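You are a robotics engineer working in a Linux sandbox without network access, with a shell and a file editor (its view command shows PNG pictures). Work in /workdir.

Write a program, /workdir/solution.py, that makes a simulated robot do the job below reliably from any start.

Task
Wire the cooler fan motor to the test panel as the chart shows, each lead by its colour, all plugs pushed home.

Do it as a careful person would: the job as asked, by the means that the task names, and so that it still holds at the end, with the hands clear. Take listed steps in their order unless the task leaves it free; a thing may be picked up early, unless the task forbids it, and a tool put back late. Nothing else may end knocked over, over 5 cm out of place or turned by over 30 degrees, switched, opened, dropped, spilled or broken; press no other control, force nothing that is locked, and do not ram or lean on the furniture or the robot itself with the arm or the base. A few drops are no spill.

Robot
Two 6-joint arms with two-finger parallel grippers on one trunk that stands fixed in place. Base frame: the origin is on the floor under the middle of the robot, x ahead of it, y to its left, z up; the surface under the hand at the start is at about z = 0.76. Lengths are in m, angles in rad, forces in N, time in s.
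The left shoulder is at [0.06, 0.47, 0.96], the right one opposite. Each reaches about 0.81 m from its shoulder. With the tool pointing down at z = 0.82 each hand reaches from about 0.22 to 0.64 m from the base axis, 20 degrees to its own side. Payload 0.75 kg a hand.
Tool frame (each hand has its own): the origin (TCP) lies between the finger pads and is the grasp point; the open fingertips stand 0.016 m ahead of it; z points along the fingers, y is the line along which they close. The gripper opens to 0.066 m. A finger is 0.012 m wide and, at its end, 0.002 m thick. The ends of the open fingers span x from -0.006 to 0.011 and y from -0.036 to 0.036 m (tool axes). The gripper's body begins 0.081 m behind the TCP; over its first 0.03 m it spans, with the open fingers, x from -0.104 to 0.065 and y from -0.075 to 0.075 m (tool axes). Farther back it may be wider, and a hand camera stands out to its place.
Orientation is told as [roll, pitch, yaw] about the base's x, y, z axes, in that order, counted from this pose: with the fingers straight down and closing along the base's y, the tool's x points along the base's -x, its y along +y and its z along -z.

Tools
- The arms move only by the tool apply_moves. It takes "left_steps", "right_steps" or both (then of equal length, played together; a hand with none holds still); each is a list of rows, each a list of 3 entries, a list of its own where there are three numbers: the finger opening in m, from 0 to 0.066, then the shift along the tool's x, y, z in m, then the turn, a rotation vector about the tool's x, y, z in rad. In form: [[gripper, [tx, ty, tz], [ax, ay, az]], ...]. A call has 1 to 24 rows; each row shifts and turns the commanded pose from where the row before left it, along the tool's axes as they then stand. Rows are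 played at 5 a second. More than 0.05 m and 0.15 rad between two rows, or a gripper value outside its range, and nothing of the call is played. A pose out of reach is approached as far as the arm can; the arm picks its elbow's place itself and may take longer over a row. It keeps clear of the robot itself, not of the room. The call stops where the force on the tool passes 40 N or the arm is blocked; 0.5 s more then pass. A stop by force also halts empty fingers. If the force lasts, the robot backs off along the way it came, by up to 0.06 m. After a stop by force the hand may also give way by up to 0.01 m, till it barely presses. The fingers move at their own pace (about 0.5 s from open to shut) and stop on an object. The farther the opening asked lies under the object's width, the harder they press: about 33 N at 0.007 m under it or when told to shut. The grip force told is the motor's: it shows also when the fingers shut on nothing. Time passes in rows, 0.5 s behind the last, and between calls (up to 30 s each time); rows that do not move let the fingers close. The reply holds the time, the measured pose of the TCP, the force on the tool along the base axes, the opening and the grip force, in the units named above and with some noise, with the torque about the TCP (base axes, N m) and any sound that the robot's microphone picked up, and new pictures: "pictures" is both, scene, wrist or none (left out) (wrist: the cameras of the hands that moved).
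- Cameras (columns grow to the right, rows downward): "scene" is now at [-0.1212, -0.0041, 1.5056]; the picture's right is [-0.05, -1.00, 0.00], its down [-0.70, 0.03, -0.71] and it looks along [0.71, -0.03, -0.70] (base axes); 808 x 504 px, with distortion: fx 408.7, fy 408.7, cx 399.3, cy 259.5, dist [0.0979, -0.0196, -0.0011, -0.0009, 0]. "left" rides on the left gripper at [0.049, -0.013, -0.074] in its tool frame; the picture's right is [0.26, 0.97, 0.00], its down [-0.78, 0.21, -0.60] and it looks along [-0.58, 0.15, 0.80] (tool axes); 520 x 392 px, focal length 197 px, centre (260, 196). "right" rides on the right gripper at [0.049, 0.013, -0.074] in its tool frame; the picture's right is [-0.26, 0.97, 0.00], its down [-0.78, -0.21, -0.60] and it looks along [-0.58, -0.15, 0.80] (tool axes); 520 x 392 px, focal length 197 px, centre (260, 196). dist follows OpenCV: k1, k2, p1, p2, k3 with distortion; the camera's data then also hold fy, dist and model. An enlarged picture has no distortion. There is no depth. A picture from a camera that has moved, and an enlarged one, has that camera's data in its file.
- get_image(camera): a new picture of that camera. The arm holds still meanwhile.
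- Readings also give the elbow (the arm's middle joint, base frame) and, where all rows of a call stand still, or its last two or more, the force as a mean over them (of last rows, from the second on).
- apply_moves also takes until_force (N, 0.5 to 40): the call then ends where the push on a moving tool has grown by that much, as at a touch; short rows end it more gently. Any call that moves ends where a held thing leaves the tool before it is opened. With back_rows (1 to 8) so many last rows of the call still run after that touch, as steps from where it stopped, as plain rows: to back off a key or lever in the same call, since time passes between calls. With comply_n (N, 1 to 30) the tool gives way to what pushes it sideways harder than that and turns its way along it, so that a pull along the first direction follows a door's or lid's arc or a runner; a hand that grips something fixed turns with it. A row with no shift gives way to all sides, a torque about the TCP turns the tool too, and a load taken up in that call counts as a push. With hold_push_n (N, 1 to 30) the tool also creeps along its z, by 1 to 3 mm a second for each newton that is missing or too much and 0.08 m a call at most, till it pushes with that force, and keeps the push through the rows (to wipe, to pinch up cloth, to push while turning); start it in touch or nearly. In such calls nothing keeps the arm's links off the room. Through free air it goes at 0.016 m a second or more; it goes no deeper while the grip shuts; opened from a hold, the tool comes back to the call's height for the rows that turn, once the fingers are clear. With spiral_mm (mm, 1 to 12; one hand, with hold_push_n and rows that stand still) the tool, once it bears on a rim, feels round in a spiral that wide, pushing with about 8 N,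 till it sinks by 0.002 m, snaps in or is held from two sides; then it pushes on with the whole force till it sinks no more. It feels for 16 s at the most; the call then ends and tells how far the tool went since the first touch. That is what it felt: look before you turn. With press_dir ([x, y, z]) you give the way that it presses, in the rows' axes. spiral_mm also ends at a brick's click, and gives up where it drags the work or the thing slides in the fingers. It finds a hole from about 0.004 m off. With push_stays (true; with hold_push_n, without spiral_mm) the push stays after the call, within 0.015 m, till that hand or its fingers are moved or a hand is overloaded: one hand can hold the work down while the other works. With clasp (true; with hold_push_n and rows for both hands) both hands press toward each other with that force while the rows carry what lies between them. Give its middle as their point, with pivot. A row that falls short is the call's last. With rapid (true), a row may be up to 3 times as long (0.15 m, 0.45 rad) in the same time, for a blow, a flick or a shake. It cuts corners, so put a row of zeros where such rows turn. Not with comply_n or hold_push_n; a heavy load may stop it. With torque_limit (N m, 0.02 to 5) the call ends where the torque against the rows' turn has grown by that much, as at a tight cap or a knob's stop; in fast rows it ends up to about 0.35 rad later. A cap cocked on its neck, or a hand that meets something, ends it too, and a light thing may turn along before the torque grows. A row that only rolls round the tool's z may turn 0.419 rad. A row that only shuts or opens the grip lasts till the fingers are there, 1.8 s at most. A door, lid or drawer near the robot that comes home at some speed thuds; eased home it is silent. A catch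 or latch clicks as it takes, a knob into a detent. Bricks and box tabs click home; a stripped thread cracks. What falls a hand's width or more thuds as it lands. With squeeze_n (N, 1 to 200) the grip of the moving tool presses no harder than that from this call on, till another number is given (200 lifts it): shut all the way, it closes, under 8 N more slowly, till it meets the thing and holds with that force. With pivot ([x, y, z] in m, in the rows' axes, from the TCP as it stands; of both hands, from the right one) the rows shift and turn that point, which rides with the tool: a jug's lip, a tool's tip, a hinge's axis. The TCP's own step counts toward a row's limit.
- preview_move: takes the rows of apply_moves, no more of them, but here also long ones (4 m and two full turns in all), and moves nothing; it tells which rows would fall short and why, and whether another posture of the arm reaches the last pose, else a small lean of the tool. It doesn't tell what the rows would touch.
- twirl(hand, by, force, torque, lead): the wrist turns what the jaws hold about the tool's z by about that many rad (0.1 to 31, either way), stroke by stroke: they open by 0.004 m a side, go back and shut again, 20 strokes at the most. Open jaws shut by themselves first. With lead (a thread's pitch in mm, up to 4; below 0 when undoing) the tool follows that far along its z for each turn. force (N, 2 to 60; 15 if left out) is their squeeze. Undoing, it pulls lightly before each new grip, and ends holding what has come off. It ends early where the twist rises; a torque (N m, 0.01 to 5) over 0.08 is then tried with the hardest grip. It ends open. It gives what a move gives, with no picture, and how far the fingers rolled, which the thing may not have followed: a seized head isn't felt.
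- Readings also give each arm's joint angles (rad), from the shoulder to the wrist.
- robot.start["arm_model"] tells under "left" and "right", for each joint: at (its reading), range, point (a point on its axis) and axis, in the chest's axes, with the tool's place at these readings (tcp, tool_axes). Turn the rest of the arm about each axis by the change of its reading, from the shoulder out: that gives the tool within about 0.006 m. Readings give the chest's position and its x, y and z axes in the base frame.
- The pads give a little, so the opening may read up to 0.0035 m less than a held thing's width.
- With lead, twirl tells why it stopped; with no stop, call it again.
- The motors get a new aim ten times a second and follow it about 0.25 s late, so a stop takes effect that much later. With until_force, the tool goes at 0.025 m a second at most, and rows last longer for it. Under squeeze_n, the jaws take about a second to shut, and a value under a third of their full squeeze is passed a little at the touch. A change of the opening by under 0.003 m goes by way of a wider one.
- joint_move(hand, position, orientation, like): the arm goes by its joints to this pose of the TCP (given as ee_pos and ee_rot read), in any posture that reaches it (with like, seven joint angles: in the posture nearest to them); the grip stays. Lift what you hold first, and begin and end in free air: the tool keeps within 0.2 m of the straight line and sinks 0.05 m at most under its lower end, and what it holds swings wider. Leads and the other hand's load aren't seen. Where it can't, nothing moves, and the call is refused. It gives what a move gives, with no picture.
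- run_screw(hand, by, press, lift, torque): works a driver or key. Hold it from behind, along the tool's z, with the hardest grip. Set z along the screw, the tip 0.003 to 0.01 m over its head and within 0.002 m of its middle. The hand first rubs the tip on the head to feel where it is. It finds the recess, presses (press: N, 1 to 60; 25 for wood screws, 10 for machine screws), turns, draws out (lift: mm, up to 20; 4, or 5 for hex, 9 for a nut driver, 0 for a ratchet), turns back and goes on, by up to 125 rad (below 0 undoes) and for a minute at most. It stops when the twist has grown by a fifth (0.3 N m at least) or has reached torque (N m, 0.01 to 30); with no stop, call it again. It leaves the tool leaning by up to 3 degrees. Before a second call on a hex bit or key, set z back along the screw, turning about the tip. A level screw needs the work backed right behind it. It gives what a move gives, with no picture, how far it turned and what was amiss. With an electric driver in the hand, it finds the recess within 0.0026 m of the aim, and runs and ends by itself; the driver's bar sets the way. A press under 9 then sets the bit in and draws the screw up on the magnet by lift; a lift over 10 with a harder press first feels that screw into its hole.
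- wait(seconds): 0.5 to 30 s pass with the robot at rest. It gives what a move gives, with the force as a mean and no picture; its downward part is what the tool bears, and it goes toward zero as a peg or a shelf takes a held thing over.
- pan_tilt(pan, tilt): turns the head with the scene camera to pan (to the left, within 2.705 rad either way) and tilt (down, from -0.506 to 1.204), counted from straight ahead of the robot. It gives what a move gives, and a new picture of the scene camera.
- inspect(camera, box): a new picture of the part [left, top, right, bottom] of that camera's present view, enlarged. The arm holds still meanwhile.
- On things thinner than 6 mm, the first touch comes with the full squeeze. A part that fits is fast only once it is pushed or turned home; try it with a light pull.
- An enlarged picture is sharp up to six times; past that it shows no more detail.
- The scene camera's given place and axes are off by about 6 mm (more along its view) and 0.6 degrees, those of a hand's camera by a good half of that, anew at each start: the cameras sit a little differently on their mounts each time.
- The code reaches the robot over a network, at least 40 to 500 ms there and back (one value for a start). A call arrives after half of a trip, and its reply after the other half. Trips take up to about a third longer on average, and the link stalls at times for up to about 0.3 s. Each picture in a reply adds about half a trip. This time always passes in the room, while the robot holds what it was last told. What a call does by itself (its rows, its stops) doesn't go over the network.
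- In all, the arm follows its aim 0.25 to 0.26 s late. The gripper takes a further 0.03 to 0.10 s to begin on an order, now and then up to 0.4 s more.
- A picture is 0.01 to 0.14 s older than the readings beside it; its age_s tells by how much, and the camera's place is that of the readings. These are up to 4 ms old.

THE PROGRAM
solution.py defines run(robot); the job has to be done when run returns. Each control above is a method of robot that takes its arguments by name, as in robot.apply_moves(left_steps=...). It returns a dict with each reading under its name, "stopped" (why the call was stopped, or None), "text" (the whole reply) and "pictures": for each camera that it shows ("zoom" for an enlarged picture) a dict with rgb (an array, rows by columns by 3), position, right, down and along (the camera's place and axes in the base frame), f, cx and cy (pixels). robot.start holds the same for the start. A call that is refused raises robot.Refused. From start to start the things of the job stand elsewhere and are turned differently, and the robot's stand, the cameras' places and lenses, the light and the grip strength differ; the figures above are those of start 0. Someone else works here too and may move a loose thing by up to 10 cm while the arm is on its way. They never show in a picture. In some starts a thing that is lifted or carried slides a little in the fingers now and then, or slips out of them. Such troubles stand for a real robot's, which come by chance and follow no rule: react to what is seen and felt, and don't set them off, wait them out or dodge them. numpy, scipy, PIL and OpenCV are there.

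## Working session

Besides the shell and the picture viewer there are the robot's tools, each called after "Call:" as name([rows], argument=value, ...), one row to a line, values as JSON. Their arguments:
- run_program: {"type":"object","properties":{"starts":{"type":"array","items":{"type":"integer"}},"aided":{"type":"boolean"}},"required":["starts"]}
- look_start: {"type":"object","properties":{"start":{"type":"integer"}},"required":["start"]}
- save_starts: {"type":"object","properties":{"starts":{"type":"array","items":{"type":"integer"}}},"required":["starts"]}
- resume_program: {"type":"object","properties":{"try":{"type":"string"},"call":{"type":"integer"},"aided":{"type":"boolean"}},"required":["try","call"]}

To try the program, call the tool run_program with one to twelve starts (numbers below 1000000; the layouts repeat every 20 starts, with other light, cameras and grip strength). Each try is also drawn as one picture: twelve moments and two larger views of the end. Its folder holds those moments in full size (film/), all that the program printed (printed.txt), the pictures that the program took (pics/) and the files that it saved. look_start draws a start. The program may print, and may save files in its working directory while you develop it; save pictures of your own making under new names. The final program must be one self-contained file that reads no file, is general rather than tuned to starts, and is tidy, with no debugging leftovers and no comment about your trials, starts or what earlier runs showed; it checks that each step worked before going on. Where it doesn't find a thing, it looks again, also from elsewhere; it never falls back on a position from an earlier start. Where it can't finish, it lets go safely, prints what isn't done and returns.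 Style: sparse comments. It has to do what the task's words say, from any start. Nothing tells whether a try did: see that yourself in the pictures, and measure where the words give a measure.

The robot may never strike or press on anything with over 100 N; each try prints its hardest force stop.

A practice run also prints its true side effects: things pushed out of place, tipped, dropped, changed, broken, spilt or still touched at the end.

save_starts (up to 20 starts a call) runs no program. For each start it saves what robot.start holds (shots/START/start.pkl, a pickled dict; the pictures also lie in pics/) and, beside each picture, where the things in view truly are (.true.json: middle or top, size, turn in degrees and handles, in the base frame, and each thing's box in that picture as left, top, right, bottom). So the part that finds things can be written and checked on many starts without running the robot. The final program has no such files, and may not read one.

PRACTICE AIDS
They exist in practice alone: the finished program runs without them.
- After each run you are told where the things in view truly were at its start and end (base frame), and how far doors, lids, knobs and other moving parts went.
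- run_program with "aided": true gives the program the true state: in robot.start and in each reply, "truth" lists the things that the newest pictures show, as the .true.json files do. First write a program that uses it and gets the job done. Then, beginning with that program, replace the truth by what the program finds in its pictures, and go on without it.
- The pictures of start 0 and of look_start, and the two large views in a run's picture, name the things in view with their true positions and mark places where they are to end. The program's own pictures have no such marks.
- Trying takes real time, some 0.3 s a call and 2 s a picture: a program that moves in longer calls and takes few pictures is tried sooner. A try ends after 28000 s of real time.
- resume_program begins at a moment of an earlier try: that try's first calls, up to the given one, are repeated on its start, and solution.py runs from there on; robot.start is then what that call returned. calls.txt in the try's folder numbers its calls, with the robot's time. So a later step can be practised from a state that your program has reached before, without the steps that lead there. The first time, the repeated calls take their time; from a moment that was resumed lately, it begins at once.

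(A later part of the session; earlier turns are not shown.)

```bash
cd /workdir; ls; wc -l src/*.py dev/tail.py; cat src/a_base.py
```

```text
__pycache__
dev
pics
runs
shots
solution.py
src
start0
tools_view.py
tools_view2.py
  348 src/a_base.py
  297 src/b_vision.py
  269 src/c_motion.py
  203 src/d_plan.py
  243 src/e_job.py
   80 dev/tail.py
 1440 total
"""Wires the cooler fan motor to the test panel with four banana leads."""
from collections import namedtuple
from itertools import combinations, product

import cv2
import numpy as np
from scipy.spatial.transform import Rotation

# Leads in working order: the two sockets of each, and its length between the plugs.
CHART = {'yellow': ('OUT', 'RUN'), 'blue': ('2.5 uF', 'START'), 'black': ('COM', 'N'), 'red': ('L', 'IN')}
LENGTH = {'yellow': 0.47, 'blue': 0.39, 'red': 0.29, 'black': 0.32}
ROWS = {'panel': (('N', '4 uF', '2.5 uF', 'OUT', 'IN', 'L'), 0.042), 'motor': (('RUN', 'START', 'COM'), 0.040)}
OWNER = {name: unit for unit, (names, _) in ROWS.items() for name in names}

TABLE, SOCKET_Z, DISC = 0.76, 0.802, 0.0075
# A plug, measured from the middle of its body.
RADIUS, HALF, TIP, BOOT = 0.00585, 0.0148, 0.0293, 0.024
HANDS = ('left', 'right')
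SIDE = {'left': 1, 'right': -1}
EYE = {hand: np.array([0.049, -0.013 * SIDE[hand], -0.074]) for hand in HANDS}
UP = np.array([0.0, 0.0, 1.0])
DOWNWARD = np.diag([-1.0, 1.0, -1.0])

Plug = namedtuple('Plug', 'centre axis score')


class Setback(Exception):
    """A step did not work; the job goes on from a new look."""


def norm(v):
    return np.linalg.norm(v, axis=-1)


def unit(v):
    return v / np.maximum(norm(v), 1e-12)[..., None]


def ramp(v, low, high):
    return np.clip((v - low) / (high - low), 0, 1)


def spin(vector):
    vector = np.asarray(vector, float)
    return Rotation.from_rotvec(vector.reshape(-1, 3)).as_matrix().reshape(vector.shape + (3,))


def unspin(matrix):
    return Rotation.from_matrix(matrix.reshape(-1, 3, 3)).as_rotvec().reshape(matrix.shape[:-1])


def flip(matrix):
    return np.swapaxes(matrix, -1, -2)


def apply(matrix, v):
    return (matrix @ np.asarray(v)[..., None])[..., 0]


def heading(yaw):
    return np.stack([np.cos(yaw), np.sin(yaw), np.zeros_like(yaw)], -1)


def bearing(v):
    return np.arctan2(v[..., 1], v[..., 0])


def stance(yaw, tilt, roll=0.0):
    """Tool axes with the fingers leaning by tilt toward yaw, then rolled about that heading."""
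    return (spin(np.multiply.outer(yaw, UP)) @ spin(np.multiply.outer(roll, [1.0, 0, 0]))
            @ spin(np.multiply.outer(tilt, [0, -1.0, 0])) @ DOWNWARD)


def between(a, b):
    """The least rotation that takes direction a to direction b."""
    across = np.cross(a, b)
    return spin(unit(across) * np.arctan2(norm(across), np.sum(a * b, -1))[..., None])


class Arm:
    """Kinematics of one arm; every method takes batches."""
    JOINTS = [0, 1, 3, 4, 5, 6]

    def __init__(self, start, hand):
        model = start['arm_model'][hand]
        chest = np.array(start['chest position'])
        self.at, self.range, self.point, self.axis = (
            np.array(model[key], float)[self.JOINTS] for key in ('at', 'range', 'point', 'axis'))
        self.point += chest
        self.axis = unit(self.axis)
        self.tcp = np.array(model['tcp']) + chest
        self.axes = Rotation.from_matrix(np.array(model['tool_axes']).T).as_matrix()
        self.shoulder, elbow, wrist = self.point[[1, 2, 4]]
        upper, fore = elbow - self.shoulder, wrist - elbow
        self.upper, self.fore, self.hand = norm(upper), norm(fore), norm(self.tcp - wrist)
        self.azimuth = bearing(wrist - self.shoulder)
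        self.slopes = [np.arctan2(v[2], v @ heading(self.azimuth)) for v in (upper, fore)]

    def forward(self, q):
        """TCP, tool axes, and each joint's point and axis."""
        turns = spin(self.axis * (q - self.at)[..., None])
        rot, shift = np.broadcast_to(np.eye(3), q.shape[:-1] + (3, 3)), 0.0
        points, axes = [], []
        for j in range(6):
            points.append(rot @ self.point[j] + shift)
            axes.append(rot @ self.axis[j])
            rot = rot @ turns[..., j, :, :]
            shift = points[-1] - rot @ self.point[j]
        return rot @ self.tcp + shift, rot @ self.axes, np.stack(points, -2), np.stack(axes, -2)

    def pose(self, q):
        return self.forward(q)[:2]

    def jacobian(self, q):
        p, _, points, axes = self.forward(q)
        return flip(np.concatenate([np.cross(axes, p[..., None, :] - points), axes], -1))

    def inverse(self, p, rot, branch=1):
        """Joint angles with the wrist bent to the side given by branch (1 or -1)."""
        v = p - self.hand * rot[..., 2] - self.shoulder
        far, rise = norm(v), np.arctan2(v[..., 2], norm(v[..., :2]))
        a, b = self.upper, self.fore
        upper = rise + np.arccos(np.clip((a * a + far ** 2 - b * b) / (2 * a * far), -1, 1)) - self.slopes[0]
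        fore = rise - np.arccos(np.clip((b * b + far ** 2 - a * a) / (2 * b * far), -1, 1)) - self.slopes[1]
        q = np.zeros(v.shape[:-1] + (6,))
        q[..., :3] = self.at[:3] + np.stack([self.axis[0, 2] * (bearing(v) - self.azimuth), -upper, upper - fore], -1)
        _, straight, _, axes = self.forward(q)
        basis = np.stack([axes[..., 3, :], axes[..., 4, :], np.cross(axes[..., 3, :], axes[..., 4, :])], -1)
        m = flip(basis) @ rot @ flip(straight) @ basis
        q[..., 3] = np.arctan2(branch * m[..., 1, 0], -branch * m[..., 2, 0])
        q[..., 4] = branch * np.arctan2(np.hypot(m[..., 1, 0], m[..., 2, 0]), m[..., 0, 0])
        q[..., 5] = np.arctan2(branch * m[..., 0, 1], branch * m[..., 0, 2])
        return q

    def nearest(self, p, rot, like):
        options = np.array([self.inverse(p, rot, branch) for branch in (1, -1)])
        options[..., [3, 5]] += 2 * np.pi * np.round((like - options)[..., [3, 5]] / (2 * np.pi))
        return np.where((norm(options[0] - like) <= norm(options[1] - like))[..., None], options[0], options[1])

    def through(self, points, q):
        """Keeps the wrist angles of q and solves the first three joints for these TCP points."""
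        q = q.copy()
        for _ in range(7):
            jac = self.jacobian(q)[..., :3, :3]
            step = apply(flip(jac) @ np.linalg.inv(jac @ flip(jac) + 1e-4 * np.eye(3)), points - self.pose(q)[0])
            q[..., :3] += np.clip(step, -0.4, 0.4)
        return q

    def slack(self, q):
        """How far, in rad, the joints are from their stops and the elbow from straight."""
        stops = np.minimum(q - self.range[:, 0], self.range[:, 1] - q).min(-1)
        bend = q[..., 2] - self.at[2] + self.slopes[0] - self.slopes[1]
        return np.minimum(stops, bend - 0.3)

    def loads(self, q):
        """Relative gravity torques at the joints."""
        p, _, points, axes = self.forward(q)
        masses = np.stack([points[..., 2, :], points[..., 4, :], (p + points[..., 4, :]) / 2], -2)
        weights = np.array([[0, 0, 0], [0.8, 0.6, 0.9], [0, 1.2, 1.8], [0, 0, 8], [0, 0, 8], [0, 0, 0]])
        levers = weights @ masses - weights.sum(1)[:, None] * points
        return np.sum(axes * np.cross(levers, -UP), -1)


class View:
    """A picture with its camera; hand and q tell the arm that it rides on."""

    def __init__(self, picture, hand=None, q=None, opening=0.0):
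        self.hand, self.q, self.opening, self.tool = hand, q, opening, None
        self.image = picture['rgb'].astype(np.float32)
        self.f, self.middle = picture['f'], np.array([picture['cx'], picture['cy']])
        axes = Rotation.from_matrix(np.array([picture[key] for key in ('right', 'down', 'along')])).as_matrix()
        self.told = self.place, self.axes = np.array(picture['position'], float), axes
        self.masks = {}

    def project(self, points, pose=None):
        place, axes = pose or (self.place, self.axes)
        v = (points - place[..., None, :] if pose else points - place) @ flip(axes)
        return self.middle + self.f * v[..., :2] / np.maximum(v[..., 2:], 1e-3)

    def at_height(self, pixels, z):
        rays = np.concatenate([(pixels - self.middle) / self.f, np.ones(pixels.shape[:-1] + (1,))], -1) @ self.axes
        return self.place + rays * (z - self.place[2]) / np.minimum(rays[..., 2:], -1e-3)

    def shows(self, pixels, border=0):
        return np.all((pixels >= border) & (pixels <= np.array(self.image.shape[1::-1]) - 1 - border), -1)

    def scale(self, point):
        """Pixels per metre at a point."""
        return self.f / max((point - self.place) @ self.axes[2], 0.01)

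    def behind_fingers(self, points, margin=0.0):
        if self.hand is None:
            return np.zeros(points.shape[:-1], bool)
        p, rot = self.tool
        eye, local = (self.place - p) @ rot, (points - p) @ rot
        share = np.linspace(0.04, 0.105, 27) / norm(local - eye)[..., None]
        x, y, z = np.moveaxis(eye + np.minimum(share, 1)[..., None] * (local - eye)[..., None, :], -1, 0)
        return np.any((np.abs(y) > max(self.opening / 2, RADIUS + 0.0001) - margin) & (z < 0.017 + margin)
                      & (np.abs(x - 0.002) < 0.007 + margin + 0.2 * (0.016 - z)), -1)

    def mask(self, colour):
        if colour not in self.masks:
            self.masks[colour] = likeness(cv2.GaussianBlur(self.image, (0, 0), 0.7), colour)
        return self.masks[colour]


class World:
    """Kalman filter over the errors of the cameras and arms and the poses of motor and panel."""
    WANDER = np.array([0.002, 0.002, 0.002, 0.004, 0.004, 0.004])

    def __init__(self, arms):
        self.arms = arms
        spreads = {'scene': [0.006] * 3 + [0.011] * 3, 'panel': [0.1, 0.1, 0.3], 'motor': [0.1, 0.1, 0.3]}
        for hand in HANDS:
            spreads[hand, 'offset'] = [0.015] * 3 + [0.035] * 3
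            spreads[hand, 'flex'] = [1e-6] + [0.008] * 4 + [1e-6]
            spreads[hand, 'wander'] = self.WANDER
            spreads[hand, 'mount'] = [0.0035] * 3 + [0.005] * 3
        ends = np.cumsum([len(s) for s in spreads.values()])
        self.part = {key: slice(end - len(s), end) for (key, s), end in zip(spreads.items(), ends)}
        self.cov = np.diag(np.concatenate(list(spreads.values())) ** 2)
        self.x = np.zeros(len(self.cov))
        self.last = {hand: arm.at for hand, arm in arms.items()}

    def memory(self, hand, q):
        return np.exp(-norm(q - self.last[hand]) / 0.4)

    def error(self, hand, q, x=None):
        """True joint angles less the readings q."""
        x = self.x if x is None else x
        offset, flex, wander = (x[..., self.part[hand, key]] for key in ('offset', 'flex', 'wander'))
        return offset + flex * self.arms[hand].loads(q) + wander * self.memory(hand, q)[..., None]

    def tool(self, hand, q, x=None):
        return self.arms[hand].pose(q + self.error(hand, q, x))

    def camera(self, view, x):
        place, axes = view.told
        if view.hand is None:
            shift = x[..., self.part['scene']]
            return place + shift[..., :3], axes @ flip(spin(shift[..., 3:]))
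        mount = x[..., self.part[view.hand, 'mount']]
        p0, rot0 = self.arms[view.hand].pose(view.q)
        p, rot = self.tool(view.hand, view.q, x)
        return p + apply(rot, (place - p0) @ rot0 + mount[..., :3]), axes @ rot0 @ flip(rot @ spin(mount[..., 3:]))

    def settle(self, view):
        view.place, view.axes = self.camera(view, self.x)
        if view.hand:
            view.tool = self.tool(view.hand, view.q)
        return view

    def frame(self, name):
        """Middle of the socket row, the direction into its face, and the direction to the left."""
        x, y, yaw = self.x[self.part[OWNER.get(name, name)]]
        return np.array([x, y, SOCKET_Z]), heading(yaw), heading(yaw + np.pi / 2)

    def socket(self, name, x=None):
        pose = (self.x if x is None else x)[..., self.part[OWNER[name]]]
        names, pitch = ROWS[OWNER[name]]
        along = pitch * ((len(names) - 1) / 2 - names.index(name))
        return pose * [1, 1, 0] + SOCKET_Z * UP + along * heading(pose[..., 2] + np.pi / 2)

    def loosen(self, name, spread):
        part = self.part[name]
        self.cov[part, part] += np.diag(np.square(spread))

    def reset(self, name, pose):
        part = self.part[name]
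        self.x[part] = pose
        self.cov[part], self.cov[:, part] = 0, 0
        self.loosen(name, [0.012, 0.012, 0.05])

    def arrive(self, hand, q):
        """What the arm's model misses at one posture fades as the arm moves on."""
        keep, part = self.memory(hand, q), self.part[hand, 'wander']
        self.x[part] *= keep
        self.cov[part] *= keep
        self.cov[:, part] *= keep
        self.loosen((hand, 'wander'), self.WANDER * np.sqrt(1 - keep ** 2))
        self.last[hand] = q

    def pixels(self, view, names):
        def predict(x):
            points = np.stack([self.socket(name, x) for name in names], -2)
            return view.project(points, self.camera(view, x)).reshape(len(x), -1)
        return predict

    @staticmethod
    def linearise(predict, x):
        values = predict(np.vstack([x, x + 1e-6 * np.eye(len(x))]))
        return values[0], (values[1:] - values[0]).T / 1e-6

    def update(self, predict, seen, noise):
        x = self.x
        for _ in range(4):
            value, jac = self.linearise(predict, x)
            gain = self.cov @ jac.T @ np.linalg.inv(jac @ self.cov @ jac.T + noise ** 2 * np.eye(len(value)))
            x = self.x + gain @ (seen - value + jac @ (x - self.x))
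        self.x, self.cov = x, self.cov - gain @ jac @ self.cov
        self.cov = (self.cov + self.cov.T) / 2

    def learn(self, view, found, noise=0.0002):
        """Takes in sockets seen at these pixels."""
        if found:
            names = list(found)
            noise = max(0.3, noise * view.scale(self.socket(names[0])))
            self.update(self.pixels(view, names), np.ravel([found[name] for name in names]), noise)
            self.settle(view)

    def learn_mount(self, view, point, pixel):
        """Takes in a point of the hand, given in tool axes, seen at this pixel."""
        def predict(x):
            p, rot = self.tool(view.hand, view.q, x)
            return view.project((p + rot @ point)[:, None], self.camera(view, x))[:, 0]
        self.update(predict, pixel, 0.8)

    def match(self, view, blobs, names):
        """The largest consistent pairing of dark discs with these sockets."""
        if not len(blobs) or not names:
            return {}
        mean, jac = self.linearise(self.pixels(view, names), self.x)
        scales = np.array([view.scale(self.socket(name)) for name in names])
        cov = jac @ self.cov @ jac.T + np.diag(np.repeat(np.maximum(0.6, 0.0005 * scales), 2) ** 2)
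        sized = np.abs(np.log(blobs[:, 2] / (2 * DISC * scales[:, None]))) < 0.33
        rows = np.arange(2 * len(names)).reshape(-1, 2)

        def distances(mean, cov):
            gaps = blobs[:, :2] - mean.reshape(-1, 1, 2)
            inverse = np.linalg.inv(cov[rows[:, :, None], rows[:, None, :]])
            return np.where(sized, np.sum(gaps @ inverse * gaps, -1), np.inf)

        best, best_score = {}, 0
        for i, j in np.argwhere(distances(mean, cov) < 16):
            m, c, pairs, score = mean, cov, {}, 0
            while True:
                score += 1 - distances(m, c)[i, j] / 40
                pairs[i] = j
                gain = c[:, rows[i]] @ np.linalg.inv(c[np.ix_(rows[i], rows[i])])
                m, c = m + gain @ (blobs[j, :2] - m[rows[i]]), c - gain @ c[rows[i]] + 1e-6 * np.eye(len(c))
                rest = distances(m, c)
                rest[list(pairs)] = rest[:, list(pairs.values())] = np.inf
                i, j = np.unravel_index(rest.argmin(), rest.shape)
                if rest[i, j] > 16:
                    break
            if score > best_score:
                best, best_score = pairs, score
        return {names[i]: blobs[j, :2] for i, j in best.items()}
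```

```bash
cd /workdir; cat src/b_vision.py
```

```text
def sample(image, pixels):
    flat = np.asarray(pixels, np.float32).reshape(-1, pixels.shape[-2], 2)
    values = cv2.remap(image, flat[..., 0], flat[..., 1], cv2.INTER_LINEAR, borderMode=cv2.BORDER_REPLICATE)
    return values.reshape(pixels.shape[:-1] + image.shape[2:])


def likeness(image, colour):
    """How much each pixel looks like a lead of this colour, from 0 to 1."""
    r, g, b = np.moveaxis(image, -1, 0)
    top = image.max(-1) + 8
    if colour == 'red':
        return ramp((r - 2 * g + b) / (r + g + b + 20), 0.17, 0.33) * ramp((r - b) / top, 0.15, 0.3)
    if colour == 'yellow':
        return ramp((np.minimum(r, g) - b) / top, 0.26, 0.44) * ramp(g / (r + 1), 0.58, 0.7)
    if colour == 'blue':
        return ramp((b - r) / top, 0.15, 0.4)
    tint = (r - b) / (r + b + 25)
    if colour == 'grey':
        return ramp(np.abs(tint), 0.24, 0.12) * ramp(top, 235, 105)
    r0, _, b0 = np.moveaxis(cv2.medianBlur(image.astype(np.uint8), 91).astype(np.float32), -1, 0)
    usual, shade = (r0 - b0) / (r0 + b0 + 25), r / (r0 + 1)
    dark = ramp(shade, 0.7, 0.45) * ramp(tint - usual / 2, 0.12, 0.04)
    shiny = ramp(shade, 1.3, 0.9) * ramp(tint - usual / 2, 0.03, -0.04) * ramp(usual, 0.1, 0.2)
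    return np.maximum(dark, shiny) * ramp(tint, -0.25, -0.15)


def dark_discs(view):
    """Dark ellipses on a light ground, as rows of column, row and long diameter."""
    grey = cv2.GaussianBlur(view.image.mean(2), (0, 0), 0.6)
    ground = cv2.morphologyEx(grey, cv2.MORPH_CLOSE, np.ones((41, 41), np.uint8))
    found = []
    for level in (0.7, 0.55, 0.82, 0.9):
        dark = ((grey < level * ground) & (ground > 90)).astype(np.uint8)
        for outline in cv2.findContours(dark, cv2.RETR_CCOMP, cv2.CHAIN_APPROX_NONE)[0]:
            area = -cv2.contourArea(outline, True)
            if not 10 <= len(outline) <= 300 or area < 8:
                continue
            centre, sizes, _ = cv2.fitEllipse(outline)
            solid = cv2.contourArea(cv2.convexHull(outline)) < 1.12 * area + 2
            if solid and min(sizes) > 1 and abs(4 * area / (np.pi * sizes[0] * sizes[1]) - 1) < 0.08:
                if all(np.hypot(centre[0] - u, centre[1] - v) > 3 for u, v, _ in found):
                    found.append((*centre, max(sizes) + 1))
    return np.array(found).reshape(-1, 3)


def find_row(view, blobs, name, free):
    """Searches the whole picture for a unit's row of free sockets; gives its pose and their pixels."""
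    names, pitch = ROWS[name]
    points = view.at_height(blobs[:, :2], SOCKET_Z)
    keep = [i for i, p in enumerate(points)
            if norm(p[:2]) < 1 and abs(np.log(blobs[i, 2] / (2 * DISC * view.scale(p)))) < 0.2]
    blobs, points = blobs[keep], points[keep]
    along = np.array([pitch * ((len(names) - 1) / 2 - names.index(socket)) for socket in free])
    best, best_score = (None, {}), 0
    for a, b, (i, j) in product(points, points, combinations(range(len(free)), 2)):
        step = (a - b) / (along[i] - along[j])
        if abs(norm(step) - 1) < 0.045 and step[1] > 0.6:
            middle = a - along[i] * step
            gaps = norm(middle + along[:, None, None] * step - points)
            score = np.sum(ramp(gaps.min(1), 0.003, 0)) - 5 * abs(norm(step) - 1)
            if score > best_score:
                found = {socket: blobs[gap.argmin(), :2] for socket, gap in zip(free, gaps) if gap.min() < 0.003}
                best, best_score = (np.array([*middle[:2], bearing(step) - np.pi / 2]), found), score
    return best


def edges(view, mask, pixels, normals, reach, width):
    """Along each outward normal: the offset in pixels at which the mask falls off, and how clearly."""
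    n, w = int(np.ceil(reach)), max(2, int(round(width)))
    offsets = np.arange(-n - w, n + w) + 0.5
    line = pixels[:, None] + offsets[:, None] * normals[:, None]
    sums = np.pad(np.cumsum(sample(mask, line), 1), ((0, 0), (1, 0)))
    steps = (2 * sums[:, w:-w] - sums[:, :-2 * w] - sums[:, 2 * w:]) / w
    best = np.argmax(steps - 0.2 * np.abs(np.arange(-n, n + 1)) / n, 1)
    strength = steps[np.arange(len(best)), best] * view.shows(pixels, 3)
    span = 3 if w > 2 else 2
    near = best[:, None] - n + np.arange(-span, span + 0.1, 0.5)
    colours = sample(view.image, pixels[:, None] + near[..., None] * normals[:, None])
    change = colours[:, :1] - colours[:, -1:]
    inside = np.clip(np.sum((colours - colours[:, -1:]) * change, -1) / (np.sum(change ** 2, -1) + 1), 0, 1)
    return best - n - span - 0.25 + 0.5 * inside.sum(1), strength


def fit_disc(view, centre, left, reach):
    """Fits the rim of a partly hidden socket near centre; gives its middle and the share of rim seen."""
    scale = view.scale(centre)
    grey = cv2.GaussianBlur(view.image.min(2), (0, 0), 0.7)
    plane = np.array([left, UP])
    angles = np.linspace(0, 2 * np.pi, 40, endpoint=False)
    ring = np.stack([np.cos(angles), np.sin(angles)], -1) @ plane
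    grid = np.arange(-reach, reach + 1e-6, 0.0005)
    places = centre + np.array(list(product(grid, grid))) @ plane
    light = np.percentile(sample(grey, view.project(places[::7, None] + 1.4 * DISC * ring)), 95)
    dark = ramp(grey, 0.85 * light, 0.45 * light).astype(np.float32)
    inner, deep, outer = (sample(dark, view.project(places[:, None] + k * DISC * ring)) for k in (0.87, 0.7, 1.14))
    centre = places[np.mean(np.maximum(np.minimum(inner, deep) - outer, 0), 1).argmax()]
    for search in (0.0012, 0.0008, 0.0006):
        pixels = view.project(centre + DISC * ring)
        tangents = np.roll(pixels, -1, 0) - np.roll(pixels, 1, 0)
        normals = unit(tangents[:, ::-1] * [1, -1])
        normals *= np.sign(np.sum(normals * (pixels - view.project(centre)), -1))[:, None]
        offsets, strength = edges(view, dark, pixels, normals, max(2, search * scale), 0.0006 * scale)
        weights = (strength > 0.4) / (1 + (offsets / max(1, search * scale / 2)) ** 2)
        jac = normals @ (view.project(centre + 1e-5 * plane) - view.project(centre)).T / 1e-5
        centre = centre + np.linalg.solve(jac.T * weights @ jac + 1e6 * np.eye(2), jac.T * weights @ offsets) @ plane
    return centre, np.mean((strength > 0.4) & (np.abs(offsets) < max(1, 0.0004 * scale)))


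def outline(view, centre, axis):
    """Points on a plug's silhouette, and for each a second point that gives the contour's direction."""
    eye = view.place - centre
    ahead = eye @ axis
    toward = unit(eye - ahead * axis)
    across = np.cross(axis, toward)
    graze = np.arccos(min(0.9, RADIUS / (eye @ toward)))
    stations = []
    for sign in (1, -1):
        stations += [(s, RADIUS, sign * graze, 1e-4, 0, 0) for s in np.linspace(-0.013, 0.0135, 14)]
        stations += [(-HALF - k * (BOOT - HALF), 0.004 - 0.0014 * k, sign * graze, 1e-4, 1.65e-5, 0)
                     for k in np.linspace(0.3, 0.9, 5)]
        hidden_end = sign * ahead < HALF
        arc = np.linspace(-0.9, 0.9, 15) * graze if hidden_end else np.pi + np.linspace(-0.9, 0.9, 15) * (np.pi - graze)
        stations += [(sign * HALF, RADIUS - 0.0003, angle, 0, 0, 0.02) for angle in arc]
    stations = np.array(stations)

    def place(s, r, angle):
        return centre + s[:, None] * axis + r[:, None] * (np.cos(angle)[:, None] * toward + np.sin(angle)[:, None] * across)

    points, beside = place(*stations[:, :3].T), place(*(stations[:, :3] + stations[:, 3:]).T)
    circle = np.linspace(0, 2 * np.pi, 16)
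    pixels, clear = view.project(points), np.ones(len(points), bool)
    for rings, own in (([(-HALF, RADIUS), (HALF, RADIUS)], stations[:, 1] > 0.005),
                       ([(-HALF, 0.0042), (-BOOT, 0.003), (-0.034, 0.003)], stations[:, 1] < 0.005),
                       ([(HALF, 0.002), (TIP, 0.002)], np.full(len(points), ahead < HALF))):
        hull = cv2.convexHull(view.project(np.vstack([place(s + 0 * circle, r + 0 * circle, circle)
                                                      for s, r in rings])).astype(np.float32))
        clear &= own | np.array([cv2.pointPolygonTest(hull, (float(u), float(v)), True) < -1 for u, v in pixels])
    inward = centre + np.clip(stations[:, :1], -BOOT, HALF) * np.where(stations[:, 5:] > 0, 0.5, 1) * axis
    return points[clear], beside[clear], inward[clear]


def fit_plug(view, colour, start, frame, spread):
    """Fits a plug's silhouette. spread holds how far it may lie from start: along the three rows of
    frame (the first is its axis), and in turn toward the other two."""
    centre, axis = start.centre, start.axis
    scale = view.scale(centre)
    prior = np.diag(1 / np.square(spread))
    state = np.zeros(5)
    for search in (0.005, 0.004, 0.003, 0.002, 0.0012, 0.0008, 0.0008):
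        points, beside, inward = outline(view, centre, axis)
        seen = ~view.behind_fingers(points)
        points, beside, inward = points[seen], beside[seen], inward[seen]
        if len(points) < 8:
            return Plug(centre, axis, 0.0)
        pixels = view.project(points)
        normals = unit((view.project(beside) - pixels)[:, ::-1] * [1, -1])
        normals *= np.sign(np.sum(normals * (pixels - view.project(inward)), -1))[:, None]
        offsets, strength = edges(view, view.mask(colour), pixels, normals, max(2, search * scale), 0.0008 * scale)
        lever = ((points - centre) @ axis)[:, None]
        moves = [np.broadcast_to(row, points.shape) for row in frame] + [lever * row for row in frame[1:]]
        jac = np.stack([np.sum((view.project(points + 1e-5 * m) - pixels) * normals, -1) for m in moves], -1) / 1e-5
        noise, step = max(0.6, 0.25 * search * scale), np.zeros(5)
        for k in range(3):
            weights = ramp(strength, 0.2, 0.5) / (noise ** 2 * (1 + 3 * (k == 0)) + (offsets - jac @ step) ** 2)
            step = np.linalg.solve(jac.T * weights @ jac + prior, jac.T * weights @ offsets - prior @ state)
        state += step
        centre, axis = start.centre + state[:3] @ frame, unit(start.axis + state[3:] @ frame[1:])
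    return Plug(centre, axis, np.mean((strength > 0.3) & (np.abs(offsets - jac @ step) < max(1, 0.0004 * scale))))


def level_frame(axis):
    left = unit(np.cross(UP, axis))
    return np.array([axis, left, np.cross(axis, left)])


def patch(s, t):
    return np.array(list(product(s, t)), float) * 0.001


# Where a lying plug shows its colour and where it does not, in its own axes.
STENCIL = [(patch(np.arange(-12, 13, 4), (-4, -2, 0, 2, 4)), 1.0), (patch((-28, -25, -22, -19), (0,)), 0.3),
           (patch(np.arange(-12, 13, 4), (-10.5, 10.5)), -0.7), (patch((22, 25), (-4, 0, 4)), -0.6),
           (patch((-27, -24), (-7, 7)), -0.3)]


def lying_plugs(view, colour, low, high):
    """Plugs of this colour that lie on the table between the corners low and high, the clearest first."""
    z = TABLE + RADIUS
    xs, ys = (np.arange(a - 0.03, b + 0.03, 0.001) for a, b in zip(low[:2], high[:2]))
    grid = np.stack(np.meshgrid(xs, ys, z), -1)[:, :, 0]
    pixels = view.project(grid)
    top = sample(view.mask(colour), pixels) * view.shows(pixels).astype(np.float32)
    thick, wide = cv2.blur(top, (9, 9)), cv2.blur(top, (41, 41))
    likely = (thick > 0.55) & (wide < 0.6) & np.all((grid[..., :2] > low[:2]) & (grid[..., :2] < high[:2]), -1)
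    likely = likely[::2, ::2]
    likely[likely] = ~view.behind_fingers(grid[::2, ::2][likely], 0.003)
    cells = np.argwhere(likely)[:20000, ::-1] * 2.0
    if not len(cells):
        return []
    yaws = np.radians(np.arange(0, 360, 10))
    offsets = np.vstack([points for points, _ in STENCIL]) * 1000
    weights = np.concatenate([np.full(len(points), weight / len(points)) for points, weight in STENCIL])
    scores = np.array([sample(top, cells[:, None] + offsets @ spin(yaw * UP)[:2, :2].T) @ weights for yaw in yaws])
    plugs = []
    for _ in range(8):
        k, i = np.unravel_index(scores.argmax(), scores.shape)
        if scores[k, i] < 0.62:
            break
        guess = Plug(grid[int(cells[i, 1]), int(cells[i, 0])], heading(yaws[k]), scores[k, i])
        gaps = (cells - cells[i]) @ level_frame(guess.axis)[:2, :2].T
        scores[:, (np.abs(gaps[:, 0]) < 24) & (np.abs(gaps[:, 1]) < 8)] = 0
        plug = fit_plug(view, colour, guess, level_frame(guess.axis), [0.004, 0.004, 1e-5, 0.15, 0.01])
        if plug.score > 0.4:
            plugs.append(plug._replace(score=(plug.score + guess.score / 1.3) / 2))
    return sorted(plugs, key=lambda plug: -plug.score)


def held_plug(view, colour, guess):
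    """Finds the plug between the fingers; guess and result are in tool axes."""
    p, rot = view.tool
    colour = 'grey' if colour == 'black' else colour
    frame = np.array([guess.axis, [0, 1, 0], np.cross(guess.axis, [0, 1, 0])]) @ rot.T
    same = fit_plug(view, colour, Plug(p + rot @ guess.centre, frame[0], 0), frame, [0.003, 0.001, 0.002, 0.02, 0.025])
    fits = [(same.score + 0.08, same)]
    for slide, pitch in product((0, -0.005, 0.005, -0.011, 0.011), (0, -0.2, 0.2, -0.45, 0.45)):
        if fits[-1][1].score > 0.85:
            break
        axis = rot @ spin([0, pitch, 0]) @ guess.axis
        frame = np.array([axis, rot[:, 1], np.cross(axis, rot[:, 1])])
        start = Plug(p + rot @ guess.centre + slide * axis, axis, 0)
        fit = fit_plug(view, colour, start, frame, [0.006, 0.001, 0.002, 0.02, 0.15])
        fits.append((fit.score - 0.1 * abs(pitch) - 3 * abs(slide), fit))
    best = max(fits, key=lambda pair: pair[0])[1]
    return Plug((best.centre - p) @ rot, best.axis @ rot, best.score)


def fingertip(views, side):
    """The corner of an open finger in tool axes, its pixel, and how clearly the views show it."""
    corner = np.array([0.0084, side * 0.0334, 0.016])
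    p, rot = views[0].tool
    pixel, *ends = views[0].project(p + (corner + np.array([[0, 0, 0], [-5, 0, 0], [1, 2.3 * side, -5]]) / 1000) @ rot.T)
    ways = unit(ends - pixel)
    grid = pixel + np.array(list(product(np.arange(-25, 25.1, 0.5), repeat=2)))
    total = 0
    for view, (way, other) in product(views, (ways, ways[::-1])):
        bright, out = np.log(view.image.max(2) + 20), 1.2 * unit(way * (way @ other) - other)
        line = grid[:, None] + np.arange(2.0, 14)[:, None] * way
        total = total + np.clip(sample(bright, line + out) - sample(bright, line - out), -0.3, 1).mean(1)
    return corner, grid[total.argmax()], total.max() / (2 * len(views))


class TableMap:
    """What the head camera shows of the table, as maps with cells of 2 mm."""
    CELL, LOW, HIGH = 0.002, np.array([0.12, -0.7]), np.array([0.8, 0.7])

    def __init__(self, views, hidden):
        self.view = views[0]
        xs, ys = (np.arange(a, b, self.CELL) for a, b in zip(self.LOW, self.HIGH))
        self.grid = np.stack(np.meshgrid(xs, ys, TABLE + 0.002, indexing='ij'), -1)[:, :, 0]
        self.leads = {colour: np.zeros(self.grid.shape[:2], bool) for colour in CHART}
        self.bare = np.zeros(self.grid.shape[:2], bool)
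        for view in views:
            pixels = view.project(self.grid)
            shown = view.shows(pixels)
            top = sample(cv2.GaussianBlur(view.image, (0, 0), 1), pixels) + 5
            tint = np.log(top[..., :2] / top[..., 1:])
            wood = shown & (tint[..., 0] > 0.2) & (tint[..., 1] > 0)
            if wood.any():
                usual, light = np.median(tint[wood], 0), np.median(top[wood][:, 0])
                self.bare |= shown & (norm(tint - usual) < 0.3) & (top[..., 0] > 0.45 * light)
            for colour in CHART:
                self.leads[colour] |= shown & (sample(view.mask(colour), pixels) > 0.5)
        disc = cv2.getStructuringElement(cv2.MORPH_ELLIPSE, (11, 11))
        solid = cv2.morphologyEx((~self.bare).astype(np.uint8), cv2.MORPH_OPEN, disc) > 0
        shade = cv2.resize(hidden(self.grid[2::5, 2::5], 0.012).astype(np.uint8), self.bare.shape[::-1]) > 0
        self.things = solid & ~shade & (self.grid[..., 0] > 0.24)
        for mask in self.leads.values():
            mask &= ~solid & ~shade

    def at(self, layer, points):
        cells = np.clip(np.round((points[..., :2] - self.LOW) / self.CELL).astype(int), 0, np.array(layer.shape) - 1)
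        return layer[cells[..., 0], cells[..., 1]]

    def around(self, points):
        """The share of bare table on a ring round each point."""
        return self.at(self.bare, points[..., None, :] + 0.03 * heading(np.linspace(0, 6, 22))).mean(-1)

    def room(self, taken):
        return cv2.distanceTransform((~taken).astype(np.uint8), cv2.DIST_L2, 3) * self.CELL

    def may_be_filled(self, points):
        """Whether something standing on the table could reach up to these points."""
        eye = self.view.place
        behind = eye + (points - eye) * (TABLE - eye[2]) / (points[..., 2:] - eye[2])
        return self.at(self.things, points) & self.at(self.things, behind) & self.at(self.things, (points + behind) / 2)
```

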